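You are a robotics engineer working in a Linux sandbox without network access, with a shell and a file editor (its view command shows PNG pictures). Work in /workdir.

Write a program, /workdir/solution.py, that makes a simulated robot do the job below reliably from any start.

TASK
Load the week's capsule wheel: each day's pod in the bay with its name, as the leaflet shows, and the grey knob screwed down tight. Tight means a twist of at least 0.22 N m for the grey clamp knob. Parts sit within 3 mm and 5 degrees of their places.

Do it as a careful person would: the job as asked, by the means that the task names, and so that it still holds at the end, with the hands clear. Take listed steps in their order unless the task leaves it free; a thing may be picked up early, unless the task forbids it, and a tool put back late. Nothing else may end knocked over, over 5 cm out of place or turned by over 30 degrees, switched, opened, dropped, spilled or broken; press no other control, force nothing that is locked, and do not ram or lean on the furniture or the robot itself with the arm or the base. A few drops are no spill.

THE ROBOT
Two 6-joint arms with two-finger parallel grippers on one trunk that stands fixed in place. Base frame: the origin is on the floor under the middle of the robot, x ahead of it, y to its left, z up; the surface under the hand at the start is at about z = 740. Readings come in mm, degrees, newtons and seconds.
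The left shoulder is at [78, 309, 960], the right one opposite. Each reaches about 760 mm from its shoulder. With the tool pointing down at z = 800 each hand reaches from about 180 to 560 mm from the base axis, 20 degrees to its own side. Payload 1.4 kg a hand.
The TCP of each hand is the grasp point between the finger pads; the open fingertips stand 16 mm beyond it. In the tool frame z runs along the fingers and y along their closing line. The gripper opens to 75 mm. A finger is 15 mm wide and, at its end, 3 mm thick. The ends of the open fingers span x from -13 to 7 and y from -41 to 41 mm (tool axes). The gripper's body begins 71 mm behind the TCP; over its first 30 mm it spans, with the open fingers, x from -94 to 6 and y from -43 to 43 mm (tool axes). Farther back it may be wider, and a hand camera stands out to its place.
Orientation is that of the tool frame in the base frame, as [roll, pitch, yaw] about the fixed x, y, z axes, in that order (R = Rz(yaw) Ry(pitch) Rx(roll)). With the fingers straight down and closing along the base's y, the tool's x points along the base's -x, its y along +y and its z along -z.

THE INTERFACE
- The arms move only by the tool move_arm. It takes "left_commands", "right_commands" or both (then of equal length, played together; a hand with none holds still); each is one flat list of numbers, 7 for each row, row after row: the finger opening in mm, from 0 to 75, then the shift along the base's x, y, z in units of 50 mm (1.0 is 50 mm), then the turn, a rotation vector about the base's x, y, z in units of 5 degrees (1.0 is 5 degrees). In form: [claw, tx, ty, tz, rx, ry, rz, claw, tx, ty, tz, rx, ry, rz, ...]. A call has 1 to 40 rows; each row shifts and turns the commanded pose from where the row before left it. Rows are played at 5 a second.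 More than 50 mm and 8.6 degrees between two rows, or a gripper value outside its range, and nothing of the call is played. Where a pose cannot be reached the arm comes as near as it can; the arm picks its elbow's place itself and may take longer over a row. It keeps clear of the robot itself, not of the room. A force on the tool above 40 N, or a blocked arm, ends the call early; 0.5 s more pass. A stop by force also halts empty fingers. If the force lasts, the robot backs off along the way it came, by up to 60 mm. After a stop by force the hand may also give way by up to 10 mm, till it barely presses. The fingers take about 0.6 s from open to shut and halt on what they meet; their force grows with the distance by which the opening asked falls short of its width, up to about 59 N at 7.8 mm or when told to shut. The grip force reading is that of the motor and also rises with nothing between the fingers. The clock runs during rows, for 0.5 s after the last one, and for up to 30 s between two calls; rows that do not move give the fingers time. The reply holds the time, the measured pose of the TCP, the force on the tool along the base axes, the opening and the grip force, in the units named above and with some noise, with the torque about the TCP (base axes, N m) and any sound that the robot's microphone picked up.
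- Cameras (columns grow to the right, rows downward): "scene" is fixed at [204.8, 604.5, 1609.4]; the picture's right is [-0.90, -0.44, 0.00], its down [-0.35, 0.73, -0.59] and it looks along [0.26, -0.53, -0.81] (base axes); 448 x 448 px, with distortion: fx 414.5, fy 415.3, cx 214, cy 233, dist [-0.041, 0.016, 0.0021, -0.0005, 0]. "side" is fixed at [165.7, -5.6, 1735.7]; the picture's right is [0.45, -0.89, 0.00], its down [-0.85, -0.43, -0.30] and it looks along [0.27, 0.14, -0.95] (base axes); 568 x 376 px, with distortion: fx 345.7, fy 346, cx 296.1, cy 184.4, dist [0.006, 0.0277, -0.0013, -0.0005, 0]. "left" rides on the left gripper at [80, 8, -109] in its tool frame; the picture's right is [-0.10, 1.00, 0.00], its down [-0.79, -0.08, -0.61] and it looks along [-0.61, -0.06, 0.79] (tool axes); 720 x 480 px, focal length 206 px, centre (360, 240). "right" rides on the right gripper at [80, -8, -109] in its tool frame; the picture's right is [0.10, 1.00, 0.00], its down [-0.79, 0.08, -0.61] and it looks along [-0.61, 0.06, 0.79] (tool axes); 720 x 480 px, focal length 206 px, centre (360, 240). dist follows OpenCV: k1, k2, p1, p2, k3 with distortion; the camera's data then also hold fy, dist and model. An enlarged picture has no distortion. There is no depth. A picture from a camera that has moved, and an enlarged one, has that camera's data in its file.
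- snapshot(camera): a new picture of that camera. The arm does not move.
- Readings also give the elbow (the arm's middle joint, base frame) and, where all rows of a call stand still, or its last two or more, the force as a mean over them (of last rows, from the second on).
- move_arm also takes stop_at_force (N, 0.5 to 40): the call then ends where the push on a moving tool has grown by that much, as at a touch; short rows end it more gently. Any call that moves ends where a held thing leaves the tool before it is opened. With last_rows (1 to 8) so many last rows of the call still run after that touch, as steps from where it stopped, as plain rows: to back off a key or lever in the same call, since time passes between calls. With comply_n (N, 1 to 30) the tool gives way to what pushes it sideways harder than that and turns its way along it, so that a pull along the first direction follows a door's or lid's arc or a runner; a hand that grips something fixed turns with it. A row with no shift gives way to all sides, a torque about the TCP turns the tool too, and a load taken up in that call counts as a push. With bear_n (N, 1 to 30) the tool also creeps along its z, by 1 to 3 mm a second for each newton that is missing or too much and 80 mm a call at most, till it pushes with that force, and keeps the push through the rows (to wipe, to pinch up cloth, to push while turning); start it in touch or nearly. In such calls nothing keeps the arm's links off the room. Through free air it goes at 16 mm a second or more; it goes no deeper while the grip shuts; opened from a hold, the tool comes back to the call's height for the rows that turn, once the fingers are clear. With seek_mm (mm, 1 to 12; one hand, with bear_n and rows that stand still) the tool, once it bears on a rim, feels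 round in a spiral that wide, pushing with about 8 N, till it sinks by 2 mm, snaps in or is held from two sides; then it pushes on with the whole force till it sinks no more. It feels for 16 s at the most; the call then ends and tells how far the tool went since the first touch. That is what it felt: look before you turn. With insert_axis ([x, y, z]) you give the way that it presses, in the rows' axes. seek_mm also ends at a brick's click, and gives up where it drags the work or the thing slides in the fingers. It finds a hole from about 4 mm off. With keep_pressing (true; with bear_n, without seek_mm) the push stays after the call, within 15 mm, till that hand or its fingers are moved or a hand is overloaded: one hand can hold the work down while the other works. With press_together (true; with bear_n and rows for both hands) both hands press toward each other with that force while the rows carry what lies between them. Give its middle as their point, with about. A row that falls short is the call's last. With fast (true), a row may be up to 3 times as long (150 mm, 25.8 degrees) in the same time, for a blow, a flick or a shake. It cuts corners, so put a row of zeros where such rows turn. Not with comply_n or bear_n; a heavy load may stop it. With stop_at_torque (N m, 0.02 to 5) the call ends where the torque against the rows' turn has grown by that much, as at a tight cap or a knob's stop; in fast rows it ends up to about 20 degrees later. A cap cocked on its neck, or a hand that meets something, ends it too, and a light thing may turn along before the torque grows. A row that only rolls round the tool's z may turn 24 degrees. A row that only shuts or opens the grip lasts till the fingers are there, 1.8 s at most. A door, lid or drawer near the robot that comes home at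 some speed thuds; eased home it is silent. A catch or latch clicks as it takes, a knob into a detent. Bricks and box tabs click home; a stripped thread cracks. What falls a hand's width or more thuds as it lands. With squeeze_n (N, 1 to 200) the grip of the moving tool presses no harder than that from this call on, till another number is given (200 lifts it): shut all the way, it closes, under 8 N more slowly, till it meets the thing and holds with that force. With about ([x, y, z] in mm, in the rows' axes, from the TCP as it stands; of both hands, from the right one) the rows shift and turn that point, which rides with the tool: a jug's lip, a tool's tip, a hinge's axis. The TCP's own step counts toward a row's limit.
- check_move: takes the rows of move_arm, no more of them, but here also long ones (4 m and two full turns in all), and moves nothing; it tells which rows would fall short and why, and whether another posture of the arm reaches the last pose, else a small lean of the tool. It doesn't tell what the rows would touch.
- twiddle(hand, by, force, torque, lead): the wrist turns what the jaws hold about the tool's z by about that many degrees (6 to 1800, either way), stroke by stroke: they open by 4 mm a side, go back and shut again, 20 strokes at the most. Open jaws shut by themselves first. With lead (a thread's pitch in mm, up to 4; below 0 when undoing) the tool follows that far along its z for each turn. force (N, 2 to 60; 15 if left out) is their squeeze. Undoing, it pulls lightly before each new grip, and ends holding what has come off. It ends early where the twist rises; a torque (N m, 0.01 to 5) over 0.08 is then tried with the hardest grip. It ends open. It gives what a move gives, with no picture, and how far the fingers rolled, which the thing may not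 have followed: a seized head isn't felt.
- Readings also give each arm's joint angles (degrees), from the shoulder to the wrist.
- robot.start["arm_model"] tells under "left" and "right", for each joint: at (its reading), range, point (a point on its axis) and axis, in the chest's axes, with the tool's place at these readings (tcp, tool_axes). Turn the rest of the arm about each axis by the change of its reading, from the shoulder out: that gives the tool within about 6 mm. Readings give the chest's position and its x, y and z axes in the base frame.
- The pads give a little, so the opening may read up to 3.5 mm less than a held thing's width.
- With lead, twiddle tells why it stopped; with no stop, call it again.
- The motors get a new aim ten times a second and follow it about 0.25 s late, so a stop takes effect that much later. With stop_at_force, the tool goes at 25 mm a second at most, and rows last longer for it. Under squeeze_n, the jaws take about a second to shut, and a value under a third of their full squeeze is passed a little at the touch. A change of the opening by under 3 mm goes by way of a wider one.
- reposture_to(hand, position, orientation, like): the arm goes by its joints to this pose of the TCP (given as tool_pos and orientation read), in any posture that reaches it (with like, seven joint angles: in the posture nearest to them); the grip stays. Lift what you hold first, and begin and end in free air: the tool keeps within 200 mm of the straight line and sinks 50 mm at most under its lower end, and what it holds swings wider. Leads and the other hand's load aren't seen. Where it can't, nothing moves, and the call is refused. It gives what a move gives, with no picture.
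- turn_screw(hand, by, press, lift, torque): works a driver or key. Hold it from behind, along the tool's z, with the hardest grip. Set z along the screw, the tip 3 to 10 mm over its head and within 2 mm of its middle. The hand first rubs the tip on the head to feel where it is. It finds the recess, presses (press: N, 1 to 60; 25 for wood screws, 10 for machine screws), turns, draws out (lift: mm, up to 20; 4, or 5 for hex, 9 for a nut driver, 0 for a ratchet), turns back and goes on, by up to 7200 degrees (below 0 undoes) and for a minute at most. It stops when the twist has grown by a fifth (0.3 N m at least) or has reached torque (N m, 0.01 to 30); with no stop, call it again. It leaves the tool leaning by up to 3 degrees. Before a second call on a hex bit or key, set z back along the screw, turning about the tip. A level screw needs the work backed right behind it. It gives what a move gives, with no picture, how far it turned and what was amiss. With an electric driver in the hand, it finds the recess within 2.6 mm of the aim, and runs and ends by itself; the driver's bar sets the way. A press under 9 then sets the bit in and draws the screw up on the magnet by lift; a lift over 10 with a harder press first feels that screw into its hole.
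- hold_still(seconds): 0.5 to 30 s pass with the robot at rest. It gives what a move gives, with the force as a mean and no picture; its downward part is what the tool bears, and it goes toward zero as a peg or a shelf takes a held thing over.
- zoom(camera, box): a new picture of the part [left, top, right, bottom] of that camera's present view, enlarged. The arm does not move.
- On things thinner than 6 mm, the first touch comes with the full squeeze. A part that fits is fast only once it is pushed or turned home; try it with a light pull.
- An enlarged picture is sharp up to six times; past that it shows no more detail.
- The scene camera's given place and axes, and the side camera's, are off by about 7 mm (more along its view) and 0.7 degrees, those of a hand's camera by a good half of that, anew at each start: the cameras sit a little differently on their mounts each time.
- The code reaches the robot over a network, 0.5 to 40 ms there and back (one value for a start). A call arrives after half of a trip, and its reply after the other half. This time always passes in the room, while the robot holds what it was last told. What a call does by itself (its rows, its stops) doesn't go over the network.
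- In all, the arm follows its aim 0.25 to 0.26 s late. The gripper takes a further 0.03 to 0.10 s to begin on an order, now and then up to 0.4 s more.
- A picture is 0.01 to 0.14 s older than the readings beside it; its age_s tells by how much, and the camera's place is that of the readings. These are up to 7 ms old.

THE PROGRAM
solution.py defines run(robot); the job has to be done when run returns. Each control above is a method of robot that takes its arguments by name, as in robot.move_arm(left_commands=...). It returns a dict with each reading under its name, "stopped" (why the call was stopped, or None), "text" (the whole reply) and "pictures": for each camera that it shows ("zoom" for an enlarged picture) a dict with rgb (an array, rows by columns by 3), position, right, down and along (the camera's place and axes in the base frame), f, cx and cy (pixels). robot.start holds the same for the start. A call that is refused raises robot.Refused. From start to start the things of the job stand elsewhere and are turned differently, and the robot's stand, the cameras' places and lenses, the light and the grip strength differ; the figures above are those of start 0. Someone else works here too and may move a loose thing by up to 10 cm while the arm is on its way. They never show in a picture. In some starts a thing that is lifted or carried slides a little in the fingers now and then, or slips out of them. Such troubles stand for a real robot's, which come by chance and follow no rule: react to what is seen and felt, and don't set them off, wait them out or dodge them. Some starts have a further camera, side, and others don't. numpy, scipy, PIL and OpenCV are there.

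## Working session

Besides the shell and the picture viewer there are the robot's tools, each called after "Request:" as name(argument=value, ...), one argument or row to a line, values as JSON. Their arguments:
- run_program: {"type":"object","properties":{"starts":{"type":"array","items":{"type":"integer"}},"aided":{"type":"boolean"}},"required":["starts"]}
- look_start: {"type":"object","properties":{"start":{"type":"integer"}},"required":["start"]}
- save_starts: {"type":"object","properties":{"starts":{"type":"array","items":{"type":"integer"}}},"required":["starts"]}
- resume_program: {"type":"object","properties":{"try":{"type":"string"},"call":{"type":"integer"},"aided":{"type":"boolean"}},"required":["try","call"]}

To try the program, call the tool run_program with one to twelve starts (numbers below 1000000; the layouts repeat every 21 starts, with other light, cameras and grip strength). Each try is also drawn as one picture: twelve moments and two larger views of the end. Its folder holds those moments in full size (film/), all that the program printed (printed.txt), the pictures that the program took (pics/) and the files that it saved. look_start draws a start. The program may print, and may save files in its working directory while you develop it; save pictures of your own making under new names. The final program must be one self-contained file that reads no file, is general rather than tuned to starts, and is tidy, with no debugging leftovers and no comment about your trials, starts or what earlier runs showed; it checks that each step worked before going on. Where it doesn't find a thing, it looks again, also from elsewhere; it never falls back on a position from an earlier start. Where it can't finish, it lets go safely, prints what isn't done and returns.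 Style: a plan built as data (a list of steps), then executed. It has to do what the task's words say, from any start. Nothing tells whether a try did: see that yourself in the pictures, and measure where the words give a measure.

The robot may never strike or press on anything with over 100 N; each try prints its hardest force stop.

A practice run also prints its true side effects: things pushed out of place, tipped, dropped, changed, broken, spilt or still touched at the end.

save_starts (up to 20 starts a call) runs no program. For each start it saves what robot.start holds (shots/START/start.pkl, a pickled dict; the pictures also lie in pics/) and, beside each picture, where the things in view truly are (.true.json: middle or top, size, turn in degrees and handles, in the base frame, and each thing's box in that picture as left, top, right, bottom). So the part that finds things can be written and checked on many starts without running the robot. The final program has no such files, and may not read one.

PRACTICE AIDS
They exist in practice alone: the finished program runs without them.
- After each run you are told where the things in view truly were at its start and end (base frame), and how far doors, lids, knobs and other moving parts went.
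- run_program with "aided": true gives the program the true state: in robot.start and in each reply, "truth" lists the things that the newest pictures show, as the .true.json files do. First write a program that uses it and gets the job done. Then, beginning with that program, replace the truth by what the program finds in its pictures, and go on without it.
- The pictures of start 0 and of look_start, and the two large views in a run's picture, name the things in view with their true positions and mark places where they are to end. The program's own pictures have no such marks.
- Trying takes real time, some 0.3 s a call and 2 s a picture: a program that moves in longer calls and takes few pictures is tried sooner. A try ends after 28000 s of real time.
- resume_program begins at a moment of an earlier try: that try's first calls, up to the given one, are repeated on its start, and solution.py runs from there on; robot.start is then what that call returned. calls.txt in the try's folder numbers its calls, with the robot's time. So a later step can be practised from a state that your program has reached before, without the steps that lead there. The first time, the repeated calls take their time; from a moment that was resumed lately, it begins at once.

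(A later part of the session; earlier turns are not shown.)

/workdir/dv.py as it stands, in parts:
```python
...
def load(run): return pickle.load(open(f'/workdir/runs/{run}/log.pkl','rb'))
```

```bash
cd /workdir; cat src/e_track.py src/f_parts.py
```

```text
# ---------------------------------------------------------------- pictures and edge fitting

class View:
    """One picture as a pinhole view; its camera's stated pose is only roughly right."""

    def __init__(self, picture):
        rgb, self.focal = np.asarray(picture["rgb"], np.uint8), float(picture["f"])
        self.centre = np.array([picture["cx"], picture["cy"]]) - 0.5
        if picture.get("dist") is not None:
            lens = np.array([[self.focal, 0, self.centre[0]], [0, self.focal, self.centre[1]], [0, 0, 1]])
            rgb = cv2.undistort(rgb, lens, np.asarray(picture["dist"], float))
        self.rgb = rgb.astype(np.float32)
        self.size = np.array(rgb.shape[1::-1])
        axes = np.column_stack([picture["right"], picture["down"], picture["along"]])
        self.stated = pose(picture["position"], Rotation.from_matrix(axes).as_matrix())

    def pixels(self, points):
        return points[..., :2] / np.maximum(points[..., 2:], 1e-3) * self.focal + self.centre

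    def rays(self, pixels):
        flat = (np.asarray(pixels, float) - self.centre) / self.focal
        return unit(np.concatenate([flat, np.ones_like(flat[..., :1])], -1))

    def shows(self, points, border=3):
        pixels = self.pixels(points)
        return (points[..., 2] > 5) & ((pixels > border) & (pixels < self.size - 1 - border)).all(-1)

    def colours(self, pixels):
        spots = pixels.astype(np.float32).reshape(len(pixels), -1, 2)
        found = cv2.remap(self.rgb, spots, None, cv2.INTER_LINEAR, borderMode=cv2.BORDER_REPLICATE)
        return found.reshape(pixels.shape[:-1] + (3,))


class Edges:
    """Sample points on a thing's edges, each with its direction, the side that faces away
    from the face it bounds, and the kind of contrast to expect there."""

    def __init__(self, points, tangents, outwards, kinds):
        self.points = points
        self.tangents = np.broadcast_to(tangents, points.shape)
        self.outwards = np.broadcast_to(outwards, points.shape)
        self.kinds = np.broadcast_to(kinds, len(points))

    def __getitem__(self, keep):
        return Edges(self.points[keep], self.tangents[keep], self.outwards[keep], self.kinds[keep])

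    @staticmethod
    def join(parts):
        return Edges(*(np.concatenate([getattr(part, name) for part in parts])
                       for name in ("points", "tangents", "outwards", "kinds")))

    def seen(self, view, T, blockers):
        """Those that the view shows, with the thing at T and the blockers in the camera's frame."""
        points = apply(T, self.points)
        keep = view.shows(points)
        for solid, margin in blockers:
            keep &= ~solid.hides(np.zeros(3), points, margin)
        return self[keep]

    def project(self, view, T):
        """Pixels, outward normals in the picture, and pixels per mm."""
        points = apply(T, self.points)
        pixels = view.pixels(points)
        tangents = unit(view.pixels(apply(T, self.points + 0.2 * self.tangents)) - pixels)
        normals = tangents[:, ::-1] * [1, -1]
        outwards = view.pixels(apply(T, self.points + 0.2 * self.outwards)) - pixels
        normals *= np.where((normals * outwards).sum(-1) < 0, -1, 1)[:, None]
        return pixels, normals, view.focal / points[:, 2]


DARKER, LIGHTER, EITHER, OUTLINE = range(4)


def edge_strength(view, edges, T, reach, blur):
    """Each sample's evidence of an edge, at steps of pixels along its normal."""
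    pixels, normals, scale = edges.project(view, T)
    scale = np.median(scale)
    blur = max(1.0, blur * scale)
    pitch = max(0.5, blur / 2)
    count = int(np.ceil(max(reach * scale, 2.5) / pitch))
    steps = pitch * np.arange(-count - 5, count + 6)
    sideways = np.linspace(-1, 1, 5) * max(1.5, 0.8 * scale)
    spots = (pixels[:, None, None] + steps[:, None, None] * normals[:, None, None]
             + sideways[:, None] * (normals[:, ::-1] * [1, -1])[:, None, None])
    colours = view.colours(spots).mean(2)
    light = colours.mean(-1)
    slope = gaussian_filter1d(light, blur / pitch, axis=1, order=1) / (
        gaussian_filter1d(light, blur / pitch, axis=1) + 25)
    chroma = colours / (light[..., None] + 15)
    vivid = norm(gaussian_filter1d(chroma, blur / pitch, axis=1, order=1))
    strength = np.choose(edges.kinds[:, None], [-slope, slope, np.abs(slope), vivid + 0.3 * np.abs(slope)])
    return pixels, normals, steps[4:-4], strength[:, 4:-4] * 2.5 * blur / pitch


def match_edges(view, edges, T, reach, blur):
    """Where the picture shows each sample's edge, with a weight from 0 to 1."""
    pixels, normals, steps, strength = edge_strength(view, edges, T, reach, blur)
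    inner = strength[:, 1:-1]
    peaks = np.where((inner >= strength[:, :-2]) & (inner > strength[:, 2:]), inner, 0)
    weights = peaks / (peaks + 0.1) * (peaks > 0.025)
    best = (np.sqrt(np.maximum(peaks, 0)) * np.exp(-0.7 * (steps[1:-1] / steps[-1]) ** 2)).argmax(1)
    rows = np.arange(len(best))
    before, at, after = (strength[rows, best + i] for i in range(3))
    between = np.clip(0.5 * (before - after) / np.minimum(before - 2 * at + after, -1e-9), -1, 1)
    offsets = steps[best + 1] + between * (steps[1] - steps[0])
    return pixels + offsets[:, None] * normals, normals, weights[rows, best]


class Fit:
    """A thing's fitted pose in the camera's frame, the share of its edges that agree with it,
    and the covariance of the pose's error (a step in the thing's own axes)."""

    def __init__(self, T, share=0.0, count=0, covariance=None):
        self.pose, self.share, self.count, self.covariance = T, share, count, covariance


def fit_edges(view, guess, edges_of, blockers, spread, reaches):
    """Refine a pose until the thing's edges lie on the picture's. The spread (six numbers, in
    the thing's own axes) tells how far the guess may be off; each reach is one round's search."""
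    T, prior = guess, np.diag(1 / np.square(np.asarray(spread, float)))
    for reach in reaches:
        edges = edges_of(inv(T)[:3, 3]).seen(view, T, blockers)
        if len(edges.points) < 12:
            return Fit(guess)
        found, normals, weights = match_edges(view, edges, T, reach, reach / 8)
        for tolerance in (reach, reach / 2, reach / 3, reach / 4):
            points = apply(T, edges.points)
            scale = view.focal / points[:, 2]
            misses = ((found - view.pixels(points)) * normals).sum(-1)
            pull = np.c_[normals, -(normals * points[:, :2]).sum(-1) / points[:, 2]] * scale[:, None]
            pull = pull @ T[:3, :3]
            jacobian = np.c_[pull, np.radians(np.cross(edges.points, pull))]
            trust = weights / (1 + (misses / np.maximum(tolerance * scale, 0.8)) ** 2) ** 2
            noise = np.maximum(1.5, 0.3 * reach * scale)
            information = jacobian.T @ (jacobian * (trust / noise ** 2)[:, None]) + prior
            drift = gap(np.eye(4), inv(guess) @ T)
            step = np.linalg.solve(information, jacobian.T @ (trust * misses / noise ** 2) - prior @ drift)
            T = T @ nudged(np.eye(4), step)
    agree = (weights > 0) & (np.abs(misses) < np.maximum(0.5 * scale, 1.2))
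    return Fit(T, agree.mean(), agree.sum(), np.linalg.inv(information))


def best_shift(view, T, edges, shifts, blur):
    """The pose, among T moved by the shifts (own axes), whose edges best meet the picture's."""
    _, normals, scale = edges.project(view, T)
    sigma = max(1.0, blur * np.median(scale))
    light = np.log(cv2.GaussianBlur(view.rgb.mean(-1), (0, 0), sigma) + 25)
    slopes = np.stack(np.gradient(light)[::-1], -1) * 2.5 * sigma
    pixels = view.pixels(apply(T, edges.points + shifts[:, None])).astype(np.float32)
    slope = (cv2.remap(slopes, pixels, None, cv2.INTER_LINEAR) * normals).sum(-1)
    strength = np.where(edges.kinds == DARKER, -slope, np.where(edges.kinds == LIGHTER, slope, np.abs(slope)))
    return T @ pose(shifts[(strength / (np.abs(strength) + 0.15)).sum(1).argmax()])


def grid(reach, spacing):
    steps = np.arange(-reach, reach + 1e-6, spacing)
    return np.array([(x, y, 0) for x in steps for y in steps])


# ---------------------------------------------------------------- the gripper (tool frame)

PAD = np.array([-3.0, 0.0, 8.0])  # the middle of the part of a finger that grips
WIDE = 75.0
FINGER_SECTIONS = ((16, -7, 2.5), (-13, -31, 7.5), (-62, -73, 28))  # z, back edge's x, thickness
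FINGER_FRONT = 6.5
HOUSING = box((-94, -62, -105), (8, 62, -62))


def finger_solids(opening):
    return [Solid([(x, side * (opening / 2 + y), z) for z, back, thickness in sections
                   for x in (back, FINGER_FRONT) for y in (0, thickness)])
            for side in (1, -1) for sections in (FINGER_SECTIONS[:2], FINGER_SECTIONS[1:])]


def gripper_cloud(opening, camera):
    """Points on the fingers, the housing, the wrist and the camera, for clearance checks."""
    levels, backs, thicknesses = np.array(FINGER_SECTIONS[::-1]).T
    points = []
    for z in (16, 9, 2, -6, -14, -24, -36, -49, -62):
        back, thickness = np.interp(z, levels, backs), np.interp(z, levels, thicknesses)
        points += [(x, side * (opening / 2 + y), z) for x in np.linspace(back, FINGER_FRONT, 4)
                   for side in (1, -1) for y in (0, thickness)]
    points += itertools.product((-94, -60, -26, 8), (-62, -20, 20, 62), (-64, -100))
    wrist = [ring(36, z, 8) + (-44, 0, 0) for z in (-130, -170)]
    lens = camera[:3, 3] + (box((-12, -12, -23), (12, 12, 1)).corners @ camera[:3, :3].T)
    stalk = along(np.array([0, 0, -120.0]), lens.mean(0), 20)
    return np.vstack([points, *wrist, lens, stalk])


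def finger_edges(opening):
    """The fingers' outline as the hand's camera sees it."""
    outline = (((6.3, 2.3, 15), (6.3, 7.5, -14), 1, 1.3), ((6.3, 7.5, -14), (6.3, 23.4, -51), 1, 2),
               ((6.3, 0, 15), (-6.7, 0, 15), -1, 1.5), ((-6.7, 0, 15), (-39.9, 1.3, -25), -1, 2))
    parts = []
    for side in (1, -1):
        place = lambda point: (np.array(point) + (0, opening / 2, 0)) * (1, side, 1)
        for start, end, facing, spacing in outline:
            start, end = place(start), place(end)
            parts.append(Edges(along(start, end, spacing, 3), unit(end - start), (0, side * facing, 0), LIGHTER))
        parts.append(Edges(along(place((5.9, 0, 15)), place((5.9, 2.3, 15)), 0.4, 0.5),
                           (0, 1, 0), (0, 0, 1), LIGHTER))
    return Edges.join(parts)


# ---------------------------------------------------------------- the wheel and its board
# The wheel's frame is the world frame: its origin is on the board under the stud, and
# Monday's bay, marked by two red dots, lies along -x. The week runs clockwise from there.

UP = np.array([0.0, 0.0, 1.0])
BAY_ANGLE = 360 / 7
WHEEL_RADIUS, BAY_FLOOR, WALL_TOP, STUD_TOP = 100.0, 14.0, 22.0, 56.0
BOARD_LOW, BOARD_HIGH, TABLE = np.array([-110, -315]), np.array([210, 315]), -12.0
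POST = [cylinder(9, 0, 38, 8), cylinder(4.2, 0, STUD_TOP, 8)]
FURNITURE = [box((-1000, -1500, -100), (1000, 1500, TABLE)),
             box((*BOARD_LOW, TABLE), (*BOARD_HIGH, 0)),
             cylinder(WHEEL_RADIUS + 1, 0, BAY_FLOOR),
             Solid(np.r_[ring(84, 0, 7), ring(84, WALL_TOP, 7)]),
             *POST,
             cylinder(5, 0, 6, 6).moved(pose((70, 170, 0))),  # the brass pin
             Solid([(x, y, z) for y in (-330, 330) for x, z in ((222, TABLE), (700, TABLE), (400, 330))])]  # leaflet


def wall_edges():
    inner, outer = (ring(apothem / np.cos(np.pi / 7), WALL_TOP, 7) for apothem in (29.9, 74))
    parts = []
    for i in range(7):
        for start, end in ((inner[i], inner[i - 1]), (outer[i], outer[i - 1]), (inner[i], outer[i])):
            tangent = unit(end - start)
            for outward in (np.cross(tangent, UP), np.cross(UP, tangent)):
                parts.append(Edges(along(start, end, 4, 4) + 1.4 * outward, tangent, outward, DARKER))
    return Edges.join(parts)


WALL_EDGES = wall_edges()


def wheel_edges(eye):
    """The tops of the bays' walls and the chamfered rim."""
    outward = ring(1, 0, 140)
    sight = eye - ring(WHEEL_RADIUS, BAY_FLOOR, 140)
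    chamfer_hidden = -(sight * outward).sum(-1) > sight[:, 2]
    rim = np.where(chamfer_hidden[:, None], (WHEEL_RADIUS - 2) * outward + BAY_FLOOR * UP,
                   WHEEL_RADIUS * outward + (BAY_FLOOR - 2) * UP)
    return Edges.join([WALL_EDGES, Edges(rim, np.cross(UP, outward), outward, DARKER)])


# ---------------------------------------------------------------- the loose parts

class Grips:
    """Ways to hold a part: the tool's pose in the part's frame, the width held, and a cost."""

    def __init__(self, families):
        poses, widths, costs = [], [], []
        for closing, zero, width, cost, pad_at in families:
            for sign, pitch in itertools.product((1, -1), range(0, 360, 5)):
                approach = spin(pitch * np.array(closing)) @ zero
                across = sign * np.array(closing)
                rotation = np.column_stack([np.cross(across, approach), across, approach])
                poses.append(pose(pad_at(approach) - rotation @ PAD, rotation))
                widths.append(width)
                costs.append(cost)
        self.poses, self.widths, self.costs = np.array(poses), np.array(widths), np.array(costs)


class Pod:
    """Origin in the middle, x toward the long face, z toward the lid with the day's name."""

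    HALF = 14.0
    PLAN = np.array([(20, -32.4, 0), (20, 32.4, 0), (-20, 13.15, 0), (-20, -13.15, 0)])
    SIDES = unit(np.roll(PLAN, -1, 0) - PLAN)
    NORMALS = np.cross(SIDES, UP)
    solids = [Solid(np.r_[PLAN + HALF * UP, PLAN - HALF * UP])]
    cloud = np.vstack([along(a, b, 9) + z * UP for a, b in zip(PLAN, np.roll(PLAN, -1, 0)) for z in (-14, 14)])
    radius = 40.0
    rests = [np.eye(3), turn(0, 180), turn(1, 90), *(turn(1, 90) @ turn(2, s * (90 + BAY_ANGLE / 2)) for s in (1, -1))]

    def __init__(self, day, index, hue, hue_spread, saturation):
        self.name, self.hue, self.hue_spread, self.saturation = day + " pod", hue, hue_spread, saturation
        self.goal = pose(rotation=turn(2, 180 - index * BAY_ANGLE)) @ pose((52, 0, BAY_FLOOR + self.HALF))
        self.pose, self.placed = None, False

    @classmethod
    def edges(cls, eye):
        """The outline and the creases of the rounded prism; its body is a little inside its lid."""
        parts = []

        def add(start, end, first, second, rounding, inset, spacing):
            tangent, corner = unit(end - start), (first + second) / (1 + first @ second)
            points = along(start, end, spacing, 2 + rounding) - rounding * corner - inset
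            sight = unit(eye - points.mean(0))
            if (first @ sight) * (second @ sight) < 0:
                outward = unit(np.cross(tangent, sight))
                outward *= np.sign(outward @ corner)
                parts.append(Edges(points + rounding * outward, tangent, outward, OUTLINE))
            elif first[2] > 0 and min(first @ sight, second @ sight) > 0.2:
                parts.append(Edges(points + rounding * unit(corner), tangent, second - first, EITHER)[::2])

        for i, (start, normal) in enumerate(zip(cls.PLAN, cls.NORMALS)):
            end, before, lift = cls.PLAN[(i + 1) % 4], cls.NORMALS[i - 1], cls.HALF * UP
            add(start + lift, end + lift, UP, normal, 1.0, 0, 2)
            add(start - lift, end - lift, -UP, normal, 2.3, 0.5 * normal, 2)
            add(start - 15 * UP, start + 13 * UP, before, normal, 3.2, 0.5 * (before + normal) / (1 + before @ normal), 1.5)
        return Edges.join(parts)


def pod_grips():
    """Across the parallel faces, across lid and base, or across a slanted face and the far corner."""
    families = [((1, 0, 0), -UP, 40, 0.0, lambda approach: -8 * approach),
                ((0, 0, 1), (1, 0, 0), 28, 0.3, lambda approach: (3, 0, 0) - 11 * approach)]
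    for normal, corner in ((Pod.NORMALS[1], Pod.PLAN[0]), (Pod.NORMALS[3], Pod.PLAN[1])):
        middle = 0.94 * corner + 28 * normal
        families.append((normal, -UP, 57, 0.4, lambda approach, at=middle: at - 6 * np.sign(approach[2]) * UP))
    return Grips(families)


Pod.grips = pod_grips()


class Knob:
    """Origin in the middle of the underside; a wide flange below a hub with a threaded hole."""

    FLANGE, HUB, TOP = 4.0, 15.25, 22.0
    name, radius = "clamp knob", 40.0
    solids = [cylinder(40, 0, FLANGE), cylinder(15.5, 0, TOP, 12)]
    cloud = np.r_[ring(40, 0, 24), ring(22, 0, 12), ring(15.5, TOP, 12)]
    rests = [np.eye(3)]
    goal = pose((0, 0, STUD_TOP))
    grips = Grips([(turn(2, heading)[1], -UP, 30, 0.0, lambda approach: (18 - 3 * (1 + approach[2])) * UP)
                   for heading in range(0, 180, 15)])

    def __init__(self):
        self.pose, self.placed = None, False

    @classmethod
    def edges(cls, eye):
        outward = ring(1, 0, 96)
        tangents, parts = np.cross(UP, outward), []
        for radius, z, stride in ((cls.radius, cls.FLANGE, 1), (cls.HUB, cls.TOP, 2)):
            points = radius * outward + z * UP
            side_seen = (unit(eye - points) * outward).sum(-1) > 0.15
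            parts.append(Edges(points, tangents, outward, np.where(side_seen, DARKER, OUTLINE))[::stride])
        parts[0] = parts[0][~cls.solids[1].hides(eye, parts[0].points, 1)]
        parts.append(Edges(4.1 * outward + cls.TOP * UP, tangents, -outward, DARKER)[::4])
        return Edges.join(parts)
```

```bash
cd /workdir; cat src/h_plan.py; cat t_plan.py dv.py exp/base0.py
```

```text
# ---------------------------------------------------------------- planning a part's way home

HOVER = 40.0


def clearance(poses, cloud, solids):
    """For each pose, how far the cloud of points stays from the solids."""
    points = apply(poses, cloud)
    return np.min([solid.distance(points).min(-1) for solid in solids], axis=0)


def resting(part, rotation, spot):
    """The part's pose when it stands, so turned, on a spot of the board or the table."""
    return pose(np.asarray(spot) - (part.cloud @ rotation.T)[:, 2].min() * UP, rotation)


def way_in(tool):
    """The direction in which open fingers come and go: upward, but between their own planes."""
    closing = tool[..., :3, 1]
    return unit(UP - closing * closing[..., 2:])


def opening_for(width, room):
    return np.minimum(width + 2 * room, WIDE)


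class Transfer:
    """One pick and place: the arm, the grip's number, and where the part goes."""

    def __init__(self, arm, grip, target, final):
        self.arm, self.grip, self.target, self.final = arm, grip, target, final


class Planner:
    """Finds the cheapest chain of transfers from a part's place to its goal. Between two
    transfers the part stands on a free spot, where either arm can take it anew."""

    PICK_ROOM, PLACE_ROOM = 9.0, 4.0  # gap beside the part for each open finger

    def __init__(self, arms, part, obstacles):
        self.arms, self.part, self.obstacles, self.grips = arms, part, obstacles, part.grips

    def spots(self):
        on_board = [(x, y, 0) for x in (-65, -20, 25, 70) for y in range(-270, 271, 30)]
        on_table = [(BOARD_LOW[0] - 55, y, TABLE) for y in range(-270, 271, 45)]
        spots = np.array(on_board + on_table, float)
        room = clearance(pose(spots + 3 * UP), np.zeros((1, 3)), self.obstacles[2:]) - self.part.radius
        chosen = []
        for i in np.argsort(norm(spots[:, :2] + (60, 0)) - 2 * np.minimum(room, 45)):
            if room[i] > 14 and all(norm(spots[i] - spot) > 65 for spot in chosen):
                chosen.append(spots[i])
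        return chosen[:10]

    def goals(self):
        """The goal, and for a pod beyond the reach of an upright hand the goal with its outer edge raised."""
        if isinstance(self.part, Knob):
            return self.part.goal[None], np.zeros(1)
        leans = np.arange(0, 25, 4)
        hinge = pose((-20, 0, -Pod.HALF))
        return self.part.goal @ hinge @ pose(rotation=turn(1, -leans)) @ inv(hinge), 0.25 * leans

    def reach_costs(self, arm, places):
        """The cost of each grip at each place, by the hand's slant and the joints' room."""
        tools = places[:, None] @ self.grips.poses
        slant, askew = 180 - tilt_of(tools), np.degrees(np.arcsin(np.abs(tools[..., 2, 1])))
        likely = (slant < 62) & (askew < 40)
        room = np.minimum(arm.room(tools[likely]), arm.room(shifted(tools[likely], HOVER * UP)) + 1)
        costs = np.full(likely.shape, np.inf)
        costs[likely] = np.where(room > 2, 0.06 * np.maximum(10 - room, 0), np.inf)
        return costs + 0.5 + (slant / 55) ** 2 + (askew / 40) ** 2 + self.grips.costs / 2

    def clutter_costs(self, arm, place, grips, room, final):
        """The cost of how closely the hand passes other things, for some grips at one place."""
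        tools, costs = place @ self.grips.poses[grips], np.empty(len(grips))
        for width in np.unique(self.grips.widths[grips]):
            same = self.grips.widths[grips] == width
            cloud = gripper_cloud(opening_for(width, room), arm.mount)
            free = np.min([clearance(shifted(tools[same], lift * way_in(tools[same])), cloud, self.obstacles)
                           for lift in (0, 15)], axis=0)
            own = clearance(tools[same], cloud, [solid.moved(place) for solid in self.part.solids])
            costs[same] = np.where(np.minimum(free, own) > 0.5, (np.maximum((3.5 if final else 8) - free, 0) / 5) ** 2, np.inf)
        if final and isinstance(self.part, Pod):
            costs[self.grips.costs[grips] > 0] = np.inf
        return costs

    def route(self, handicap=0.0):
        """The transfers in order, or an empty list if there is no way."""
        part = self.part
        rests = part.rests[:1] if tilt_of(part.pose) < 45 else part.rests
        yaws = (0,) if isinstance(part, Knob) else range(0, 360, 30)
        stands = [resting(part, turn(2, yaw) @ rest, spot) for spot in self.spots() for rest in rests for yaw in yaws]
        goals, leaning = self.goals()
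        places = np.array([part.pose, *stands, *goals])
        first_goal = len(stands) + 1
        costs = np.stack([self.reach_costs(arm, places) for arm in self.arms], 1)
        costs[0] += handicap
        checked = set()
        while True:
            remaining = np.r_[np.full(first_goal, np.inf), leaning]
            for _ in range(4):
                onward = (costs[1:] + remaining[1:, None, None]).min(0)
                remaining[:first_goal] = (costs[:first_goal] + onward).min((1, 2))
            if np.isinf(remaining[0]):
                return []
            transfers, visits, at = [], set(), 0
            while at < first_goal and len(transfers) < 5:
                hand, grip = np.unravel_index((costs[at] + onward).argmin(), onward.shape)
                to = 1 + (costs[1:, hand, grip] + remaining[1:]).argmin()
                transfers.append(Transfer(self.arms[hand], grip, places[to], to >= first_goal))
                visits |= {(at, hand), (to, hand)}
                at = to
            if visits <= checked:
                return transfers
            for at, hand in visits - checked:
                grips, final = np.flatnonzero(np.isfinite(costs[at, hand])), at >= first_goal
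                room = self.PLACE_ROOM if final else self.PICK_ROOM
                costs[at, hand, grips] += self.clutter_costs(self.arms[hand], places[at], grips, room, final)
            checked |= visits


from dv import *
exec(src('a','b','c','e','f','h'))
import time
DAYS=[('MON','red'),('TUE','orange'),('WED','yellow'),('THU','green'),('FRI','blue'),('SAT','purple'),('SUN','pink')]
class A:
    def __init__(s,d,h,W):
        s.side=h;s.L=Linkage(d['arm_model'][h],np.array(d['chest position']));s.W=W
        p=d['pictures'][h];T=pose(d[h+'_tool_pos'],Rotation.from_euler('xyz',d[h+'_orientation'],degrees=True).as_matrix());s.mount=inv(T)@View(p).stated
    def room(s,T): return s.L.inverse(shifted(T,s.W))[1]
WH={0:(550,110),15:(500,110),17:(550,160)}
for s in (map(int,sys.argv[1:]) if sys.argv[1:] else range(21)):
    d=pickle.load(open(f'shots/{s}/start.pkl','rb'));T={}
    for f in glob.glob(f'shots/{s}/pics/*.true.json'):
        for t in json.load(open(f))['things']: T[t['name'].split()[0]]=t
    W=np.r_[T['pod']['centre'][:2] if 'pod' in T else WH[s],752.]
    arms=[A(d,h,W) for h in('left','right')]; parts=[]
    for i,(n,c) in enumerate(DAYS):
        p=Pod(n,i,0,0,0);t=T[c];p.pose=pose(t['centre']-W,turn(2,t['yaw']-90)@turn(1,90 if t['tilt']>60 else 0))
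        if 0<t['tilt']<60:p.pose[2,3]=14
        parts.append(p)
    k=Knob();k.pose=pose(T['grey']['centre']-W-[0,0,11]);parts.append(k)
    out=[];t0=time.time()
    for p in parts:
        obs=FURNITURE+[so.moved(o.pose) for o in parts if o is not p for so in o.solids]
        r=Planner(arms,p,obs).route(); txt=p.name[:3]+':';at=p.pose
        for t in r:
            g=p.grips.poses[t.grip]; txt+=f"{t.arm.side[0]}{int(p.grips.widths[t.grip])}/{int(round(180-tilt_of(at@g)))}"+(f"lean{int(round(tilt_of(t.target)))}" if t.final and tilt_of(t.target)>1 else '')+'>';at=t.target
        out.append(txt[:-1] if r else txt+'NONE!!'); p.pose=p.goal
    print(s,W[:2].astype(int),' '.join(out),round(time.time()-t0))
import pickle,sys,os,glob,json
def src(*names):
    return ''.join(open(f).read() for n in names for f in sorted(glob.glob(f'/workdir/src/{n}_*.py')))
import numpy as np, cv2
np.set_printoptions(precision=2,suppress=True,linewidth=170)
def tile(ims,out,cols=3,h=None):
    if h: ims=[cv2.resize(i,(int(i.shape[1]*h/i.shape[0]),h),interpolation=cv2.INTER_AREA if h<i.shape[0] else cv2.INTER_CUBIC) for i in ims]
    H=max(i.shape[0] for i in ims);W=max(i.shape[1] for i in ims)
    M=np.zeros(((len(ims)+cols-1)//cols*H,min(cols,len(ims))*W,3),np.uint8)
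    for k,i in enumerate(ims): M[k//cols*H:k//cols*H+i.shape[0],k%cols*W:k%cols*W+i.shape[1]]=i
    cv2.imwrite(out,M[:,:,::-1])
def load(run): return pickle.load(open(f'/workdir/runs/{run}/log.pkl','rb'))
import pickle,time
np.set_printoptions(precision=2,suppress=True,linewidth=160)
DOWN=np.diag([-1.,1,-1])
class X:
    def __init__(s,robot):
        s.robot=robot; s.log=[]; s.last=robot.start
        s.L={h:Linkage(robot.start['arm_model'][h],np.array(robot.start['chest position'])) for h in('left','right')}
        s.aim={h:s.read(h) for h in s.L}; s.claw={h:75 for h in s.L}
    def read(s,h):
        r=s.last
        return pose(r[h+'_tool_pos'],Rotation.from_euler('xyz',r[h+'_orientation'],degrees=True).as_matrix())
    def go(s,h,T,g=None,hold=1,joint=False,mm=40,**k):
        if g is not None: s.claw[h]=g
        g=s.claw[h]; A=s.aim[h]; L=s.L[h]
        q1,room=L.inverse(T)
        if room<0: print('unreachable',room,q1); return None
        for n in range(1,120):
            if joint:
                q0=L.inverse(A)[0]; P=[A]+list(L.forward(np.linspace(q0,q1,n+1)[1:]))
            else:
                d=gap(A,T); P=[nudged(A,d*i/n) for i in range(n+1)]
            D=np.array([gap(a,b) for a,b in zip(P,P[1:])])
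            if norm(D[:,:3]).max()<=mm and norm(D[:,3:]).max()<8.3: break
        D=np.r_[D,np.zeros((hold,6))]
        rows=np.c_[np.full(len(D),g),D[:,:3]/50,D[:,3:]/5]
        for i in range(0,len(rows),40):
            s.last=s.robot.move_arm(**{h+'_commands':rows[i:i+40].ravel().tolist()},**k)
        s.aim[h]=T
        if s.last['stopped']: print('STOP',s.last['stopped']); s.aim[h]=s.read(h)
        return s.last
    def zoom(s,cam,box,tag=''):
        p=(s.robot.zoom(camera=cam,box=[float(b) for b in box])['pictures']['zoom'] if box is not None else s.robot.snapshot(camera=cam)['pictures'][cam])
        s.log.append(dict(cam=cam,tag=tag,pic=dict(p),read={h:s.read(h) for h in s.L},aim=dict(s.aim),r={k:v for k,v in s.last.items() if k!='pictures'}))
        return p
    def box(s,cam,P,rad):
        p=s.robot.start['pictures'][cam]
        C=pose(p['position'],np.c_[p['right'],p['down'],p['along']])
        if cam in s.L:
            r=s.robot.start; T0=pose(r[cam+'_tool_pos'],Rotation.from_euler('xyz',r[cam+'_orientation'],degrees=True).as_matrix())
            C=s.read(cam)@inv(T0)@C
        q=apply(inv(C),P); u=q[:2]/q[2]*p['f']+[p['cx'],p['cy']]; r=rad/q[2]*p['f']; H,W=p['rgb'].shape[:2]
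        a=W/H
        return [max(0,u[0]-r*a),max(0,u[1]-r),min(W,u[0]+r*a),min(H,u[1]+r)]
    def save(s): pickle.dump(s.log,open('log.pkl','wb'))
def truth(r,name):
    return next((t for t in r.get('truth',[]) if name in t['name']),None)
```

```bash
cd /workdir; sed -i "s/for t in json.load(open(f))\['things'\]: T\[t\['name'\].split()\[0\]\]=t/for t in json.load(open(f))['things']:\n            if 'shirt' in t['name'] or 'cloth' in t['name'] or 'bag' in t['name'] or 'mat' in t['name']: continue\n            T[t['name'].split()[0]]=t/" t_plan.py; python t_plan.py; cat cal3.py; cat exp/e2.py; python -c "
import json
print(json.dumps(json.load(open('shots/0/pics/000_scene.true.json')),indent=0)[:2500])" 
```

```text
0 [550 110] MON:r57/0>l40/0 TUE:l40/15 WED:r40/0>l40/15 THU:l40/25 FRI:r57/40>l40/0lean12 SAT:l40/20 SUN:l40/10 cla:l30/15 1
1 [500 110] MON:l40/0 TUE:l40/15>l40/0 WED:l40/45>l40/0 THU:l40/0>l40/10 FRI:r40/0>l40/0lean4 SAT:l57/0>l40/10 SUN:r40/45>l40/5 cla:l30/35 3
2 [500 160] MON:l40/0 TUE:l40/0 WED:r57/30>l40/0 THU:l40/40>l40/5 FRI:l40/30 SAT:l57/30>l40/5 SUN:r40/0>l40/5 cla:l30/0 2
3 [550  60] MON:l40/10 TUE:l57/30>l40/5 WED:r57/0>l40/15 THU:l40/25lean4 FRI:r40/0>l40/0lean20 SAT:l40/0>r40/30 SUN:r57/45>l40/15 cla:l30/20 2
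4 [500  60] MON:r57/30>l40/0 TUE:l57/20>l40/0 WED:r40/0>l40/5 THU:l40/15 FRI:r40/30 SAT:l40/0>r40/20 SUN:r40/0 cla:l30/10 1
5 [500 110] MON:r40/25 TUE:l40/10 WED:r40/35>l40/0 THU:l40/10 FRI:r40/35 SAT:l40/25 SUN:r40/30>l40/5 cla:l30/0 1
6 [500 160] MON:l40/0 TUE:l40/0 WED:l57/30>l40/0 THU:l40/25>l40/5 FRI:l40/10 SAT:l40/0>l40/5 SUN:l40/10 cla:l30/20 1
7 [500 160] MON:l40/15 TUE:l40/20>l40/0 WED:r40/5>l40/0 THU:l40/0>l40/5 FRI:l57/0>l40/0 SAT:l40/5 SUN:r40/0>l40/5 cla:l30/0 1
8 [550 110] MON:r40/0>l40/0 TUE:l40/10 WED:NONE!! THU:l40/25 FRI:r40/45>l40/0lean12 SAT:l40/0>l40/20 SUN:r40/0>l40/10 cla:l30/15 1
9 [550 210] MON:l40/5 TUE:l57/0>l40/0 WED:r40/25>l40/10 THU:l40/40>l40/20 FRI:l40/25lean4 SAT:l40/15 SUN:r40/5>l40/5 cla:l30/20 1
10 [500 210] MON:l40/10 TUE:l40/0 WED:r57/5>l40/0 THU:l57/35>l40/5 FRI:l40/15 SAT:l40/0>l40/5 SUN:l40/5 cla:l30/20 2
11 [500  60] MON:r40/0>l40/0 TUE:l40/0 WED:r40/5>l40/5 THU:l40/20>l40/15 FRI:l57/0>r40/30 SAT:l40/20 SUN:r40/15 cla:l30/25 1
12 [500  60] MON:l40/0 TUE:l57/0>l40/0 WED:r40/0>l40/5 THU:l40/0>l40/15 FRI:r57/30>r40/30 SAT:l57/0>r40/20 SUN:r40/15 cla:l30/25 1
13 [500 110] MON:l40/0 TUE:l57/20>l40/0 WED:NONE!! THU:l40/10 FRI:l40/40>l40/0lean4 SAT:l40/10 SUN:l40/25 cla:l30/25 1
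14 [500  10] MON:r40/0>l40/0 TUE:l40/0 WED:r40/0>l40/10 THU:l40/0>l40/20 FRI:r40/30 SAT:l40/30 SUN:r40/5 cla:l30/15 1
15 [500 110] MON:l40/0 TUE:l40/0 WED:r40/0>l40/0 THU:l40/0>l40/10 FRI:r57/50>l40/0lean4 SAT:l40/30>l40/10 SUN:r40/5>l40/5 cla:l30/0 2
16 [500 110] MON:l40/5 TUE:l40/0 WED:r40/35>l40/0 THU:l40/10 FRI:r57/0>l40/0lean4 SAT:l40/0>l40/10 SUN:r40/0>l40/5 cla:l30/25 1
17 [550 160] MON:l40/25 TUE:l40/0 WED:l40/25 THU:l40/25 FRI:r57/35>l40/10lean8 SAT:l40/0>l40/15 SUN:l40/5 cla:l30/35 1
18 [500  60] MON:r57/10>l40/0 TUE:l40/0 WED:r40/30>l40/5 THU:l40/15 FRI:r40/30 SAT:l40/20 SUN:l57/0>l40/5 cla:l30/30 1
19 [500 110] MON:r57/20>l40/0 TUE:l40/0 WED:r40/0>l40/0 THU:l40/10 FRI:r40/0>l40/0lean4 SAT:l28/0>l28/60>r40/46>l40/10 SUN:r40/45>l40/5 cla:l30/30 12
20 [500 110] MON:r57/10>l40/0 TUE:l40/5 WED:r40/0>l40/0 THU:l40/0>l40/10 FRI:r40/35 SAT:l40/30>l40/10 SUN:r40/0>l40/5 cla:l30/40 1
from dv import *
exec(src('a','b','c','e'))
from cal1 import overlay
P=dict(lo=32.45,sh=13.2,d=20.,h=14.,rh=1.2,rv=2.5,b=0.5,rb=1.2)
def pod_edges(eye,P=P,inner=True):
    C=np.array([(P['d'],-P['lo']),(P['d'],P['lo']),(-P['d'],P['sh']),(-P['d'],-P['sh'])])
    C=np.c_[C,np.zeros(4)]; up=np.array([0,0,1.])
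    T=unit(np.roll(C,-1,0)-C); N=np.cross(T,up); parts=[]
    def add(a,b,n1,n2,r,n,inset,sh=0):
        t=unit(b-a); pts=np.linspace(a+t*inset,b-t*inset,n)-r*(n1+n2)/(1+n1@n2)-sh; ray=unit(eye-pts.mean(0)); f1,f2=n1@ray,n2@ray
        if f1*f2<0:
            o=unit(np.cross(t,ray)); o*=np.sign(o@(n1+n2)); parts.append(Edges(pts+r*o,t,o,OUTLINE))
        elif inner and min(f1,f2)>0.25: parts.append(Edges(pts+r*unit(n1+n2),t,n2-n1,EITHER)[::2])
    for i,n in enumerate((28,19,10,19)):
        for s in(1,-1): add(C[i]+s*P['h']*up,C[(i+1)%4]+s*P['h']*up,s*up,N[i],P['rh'] if s>0 else P['rb'],n,5,(s<0)*P['b']*N[i])
        add(C[i]-P['h']*up,C[i]+10*up,N[i-1],N[i],P['rv'],11,2.5,P['b']*(N[i-1]+N[i])/(1+N[i-1]@N[i]))
    return Edges.join(parts)
HUES={'red':(3,14,.45),'orange':(25,10,.52),'yellow':(50,12,.5),'green':(130,30,.3),'blue':(218,14,.45),'purple':(272,24,.3),'pink':(330,19,.18)}
def mask_of(v,white,col):
    hsv=cv2.cvtColor(cv2.GaussianBlur(v.rgb,(0,0),1)/np.float32(white*255),cv2.COLOR_RGB2HSV); h,w,s=HUES[col]
    return ((np.abs((hsv[...,0]-h+180)%360-180)<w)&(hsv[...,1]>s)&(hsv[...,2]>.1)).astype(np.uint8)
def attitudes():
    out=[];cost=[]
    slant=90+180/7
    for face,tilts in((np.eye(3),(0,10,20,30)),(turn(1,90),(0,15)),(turn(1,-90),(0,)),(turn(1,90)@turn(2,slant),(0,15))):
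        for t in tilts:
            for d in (np.arange(0,360,30 if t>15 else 45) if t else [0]):
                out.append(turn(2,np.arange(0,360,5))@turn(2,d)@turn(1,t)@turn(2,-d)@face); cost+= [0.15*(t>0)+0.15*(face[2,2]<.5)]*72
    return np.concatenate(out),np.array(cost)
ATT,ACOST=attitudes()
CORN=np.array([(x,s*y,z) for x,y in((18.3,29.8),(-18.3,12.1)) for s in(1,-1) for z in(12.3,-12.3)])
def guesses(v,C,contour,D):
    rays=v.rays(contour); mid=unit(rays.mean(0)); B=Rotation.align_vectors([mid],[[0,0,1]])[0].as_matrix()
    f=rays@B; f=f[:,:2]/f[:,2:]*D; U=ring(1,0,36)[:,:2]; h=(f@U.T).max(0)
    R=B.T@C[:3,:3].T@ATT; q=CORN@R.transpose(0,2,1); m=((q[...,:2]/(1+q[...,2:]/D))@U.T).max(1)+1.7
    K=np.eye(36)-U@U.T/18; hk=h@K; mk=m@K; s=(mk@hk)/(mk*mk).sum(1); r=np.sqrt(((hk-s[:,None]*mk)**2).mean(1))
    sh=(h-s[:,None]*m)@U/18; pos=np.c_[sh,np.full(len(s),D)]/s[:,None]@B.T
    T=pose(pos,B@R); cost=r+ACOST+3*np.abs(np.log(s)); out=[]
    for i in np.argsort(cost)[:400]:
        if all(norm(gap(T[i],t)[3:])>22 for t,_ in out): out.append((T[i],cost[i]))
        if len(out)==5: break
    return out
def white_of(v,Wc):
    q=apply(inv(v.stated),Wc+np.r_[ring(85,-14,40),ring(55,-14,30)]); c=v.colours(v.pixels(q[v.shows(q)])); c=c[(c.max(1)<250)&(c.min(1)>.6*c.max(1))]; c=c[c.sum(1)>np.median(c.sum(1))]; w=np.median(c,0); return w/w.max()
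if __name__=='__main__':
    out=[];ims=[]
    for r in('007_start4','007_start19','007_start6','007_start8'):
        tr={t['name']:t for t in pickle.load(open(f'runs/{r}/truth.pkl','rb'))}; L=load(r); white={}
        for e in L:
            v=View(e['pic'])
            if e['tag']=='over':
                if e['cam'] in('left','right'): white[e['cam']]=white_of(v,np.array(tr['pod wheel']['centre']))
                continue
            if 'pod' not in e['tag']: continue
            m=mask_of(v,white[e['cam']],e['tag'].split()[0]); cs=cv2.findContours(m,cv2.RETR_EXTERNAL,cv2.CHAIN_APPROX_SIMPLE)[0]
            if not cs: continue
            c=cv2.convexHull(max(cs,key=cv2.contourArea))[:,0]; ray=v.stated[:3,:3]@v.rays(c.mean(0)); D=(760-v.stated[2,3])/ray[2]
            res=[]
            for T,cost in guesses(v,v.stated,c,D):
                f=fit_edges(v,T,pod_edges,[],[10,10,10,6,6,6],(4,3,2,1.5,1.2)); res.append((f.share,cost,f))
            b=max(res,key=lambda a:a[0]-.1*a[1]); f=b[2]; W=v.stated@f.pose; t=tr[e['tag']]
            print(r[4:],e['tag'][:6],[(round(float(a),2),round(float(b),1)) for a,b,_ in res],W[:3,3]-t['centre'],round((heading_of(W)-t['yaw']+90+180)%360-180),round(tilt_of(W)),t['tilt'])
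            ims.append(overlay(v,f.pose,pod_edges(inv(f.pose)[:3,3]),col=(0,255,255))[60:420,160:560])
            if f.share>.75: out.append((v,f.pose))
    keys=['lo','sh','h','rh','rv']
    for it in range(5):
        H=np.zeros((len(keys),)*2);g=np.zeros(len(keys));new=[];ms=[]
        for v,T in out:
            T=fit_edges(v,T,pod_edges,[],[20,20,20,8,8,8],(1.5,1.2)).pose; new.append((v,T))
            eye=inv(T)[:3,3]; E=pod_edges(eye)
            found,n,w=match_edges(v,E,T,1.5,0.15); u=v.pixels(apply(T,E.points)); m=((found-u)*n).sum(1)
            J=[((v.pixels(apply(T@nudged(np.eye(4),d*.01),E.points))-u)*n).sum(1)*100 for d in np.eye(6)]
            for k in keys:
                G2=dict(P);G2[k]+=.001
                J.append(((v.pixels(apply(T,pod_edges(eye,G2).points))-u)*n).sum(1)*1000)
            J=np.array(J).T; w=w/(1+(m/1.0)**2)**2; A=J.T@(J*w[:,None]); b=J.T@(w*m); ms.append(np.median(np.abs(m)))
            K=A[6:,:6]@np.linalg.inv(A[:6,:6]); H+=A[6:,6:]-K@A[:6,6:]; g+=b[6:]-K@b[:6]
        out=new
        for k,x in zip(keys,np.linalg.solve(H,g)): P[k]+=x
        print({k:round(float(x),2) for k,x in P.items()},np.mean(ms))
    tile(ims[::2],'v/a.png',7,250)
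def run(robot):
    x=X(robot); rng=np.random.default_rng(2)
    home={'left':pose([230,400,1000],turn(2,20)@DOWN),'right':pose([230,-400,1000],turn(2,-20)@DOWN)}
    for h in home: x.go(h,home[h],joint=True)
    for c in('scene','side','left','right'):
        if c in robot.start['pictures']: x.zoom(c,None,'over')
    pickle.dump(robot.start['truth'],open('truth.pkl','wb'))
    for h in home:
        for t in sorted(robot.start['truth'],key=lambda t:t['centre'][1]):
            P=np.array(t['centre'])
            if not(t['name'].endswith('pod') or 'knob' in t['name']) or (P[1]>40)!=(h=='left'): continue
            for k in range(2):
              for _ in range(3000):
                a=np.degrees(np.arctan2(*(P-x.L[h].base)[1::-1]))
                R=turn(2,a)@turn(1,-rng.uniform(0,1)**2*50)@turn(2,rng.uniform(-100,100))@DOWN
                T=pose(P-R[:,2]*rng.uniform(70,100),R)
                if x.L[h].inverse(T)[1]>4: break
              x.go(h,T,joint=True)
              x.zoom(h,x.box(h,P,70),t['name'])
        x.go(h,home[h],joint=True)
    x.save()
{
"time_s": 0.0,
"things": [
{
"name": "red monday pod",
"centre": [
415.0,
-161.0,
754.0
],
"size": [
65.0,
40.0,
28.0
],
"yaw": -62.0,
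"tilt": 0,
"foot_top_z": [
740.0,
768.0
],
"box": [
259,
175,
277,
198
]
},
{
"name": "orange tuesday pod",
"centre": [
590.0,
406.0,
766.0
],
"size": [
65.0,
40.0,
28.0
],
"yaw": 178.0,
"tilt": 0,
"foot_top_z": [
752.0,
780.0
],
"box": [
77,
324,
107,
353
]
},
{
"name": "yellow wednesday pod",
"centre": [
518.0,
-131.0,
766.0
],
"size": [
65.0,
40.0,
28.0
],
"yaw": 98.0,
"tilt": 0,
"foot_top_z": [
752.0,
780.0
],
"box": [
219,
167,
237,
189
]
},
{
"name": "green thursday pod",
"centre": [
505.0,
464.0,
754.0
],
"size": [
65.0,
40.0,
28.0
],
"yaw": -176.0,
"tilt": 0,
"foot_top_z": [
740.0,
768.0
],
"box": [
96,
368,
127,
397
]
},
{
"name": "blue friday pod",
"centre": [
685.0,
-127.0,
766.0
],
"size": [
65.0,
40.0,
28.0
],
"yaw": -76.0,
"tilt": 0,
"foot_top_z": [
752.0,
780.0
],
"box": [
168,
152,
185,
174
]
},
{
"name": "purple saturday pod",
"centre": [
409.0,
274.0,
754.0
],
"size": [
65.0,
40.0,
28.0
],
"yaw": -16.0,
"tilt": 0,
"foot_top_z": [
740.0,
768.0
]
},
{
"name": "pink sunday pod",
"centre": [
412.0,
-30.0,
758.0
],
"size": [
65.0,
40.0,
28.0
],
"yaw": -3.0,
"tilt": 15,
"foot_top_z": [
735.0,
781.0
],
"box": [
241,
206,
265,
230
]
},
{
"name": "grey clamp knob",
"centre": [
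583.0,
328.0,
763.0
],
"size": [
80.0,
80.0,
22.0
],
"yaw": 0.0,
"tilt": 0,
"foot_top_z": [
752.0,
774.0
],
"box": [
102,
294,
137,
326
]
},
{
"name": "divider",
"centre": [
565.0,
-500.0,
774.0
],
"size": [
189.0,
8.0,
58.0
],
"yaw": 0.0,
"tilt": 0,
"foot_top_z": [
745.0,
803.0
],
"box": [
235,
84,
290,
113
]
},
{
"name": "slotted block",
"centre": [
565.0,
-500.0,
750.0
],
"size": [
80.0,
40.0,
20.0
],
"yaw": 0.0,
"tilt": 0,
"foot_top_z": [
740.0,
760.0
],
"box": [
248,
100,
273,
113
]
}
]
}
```

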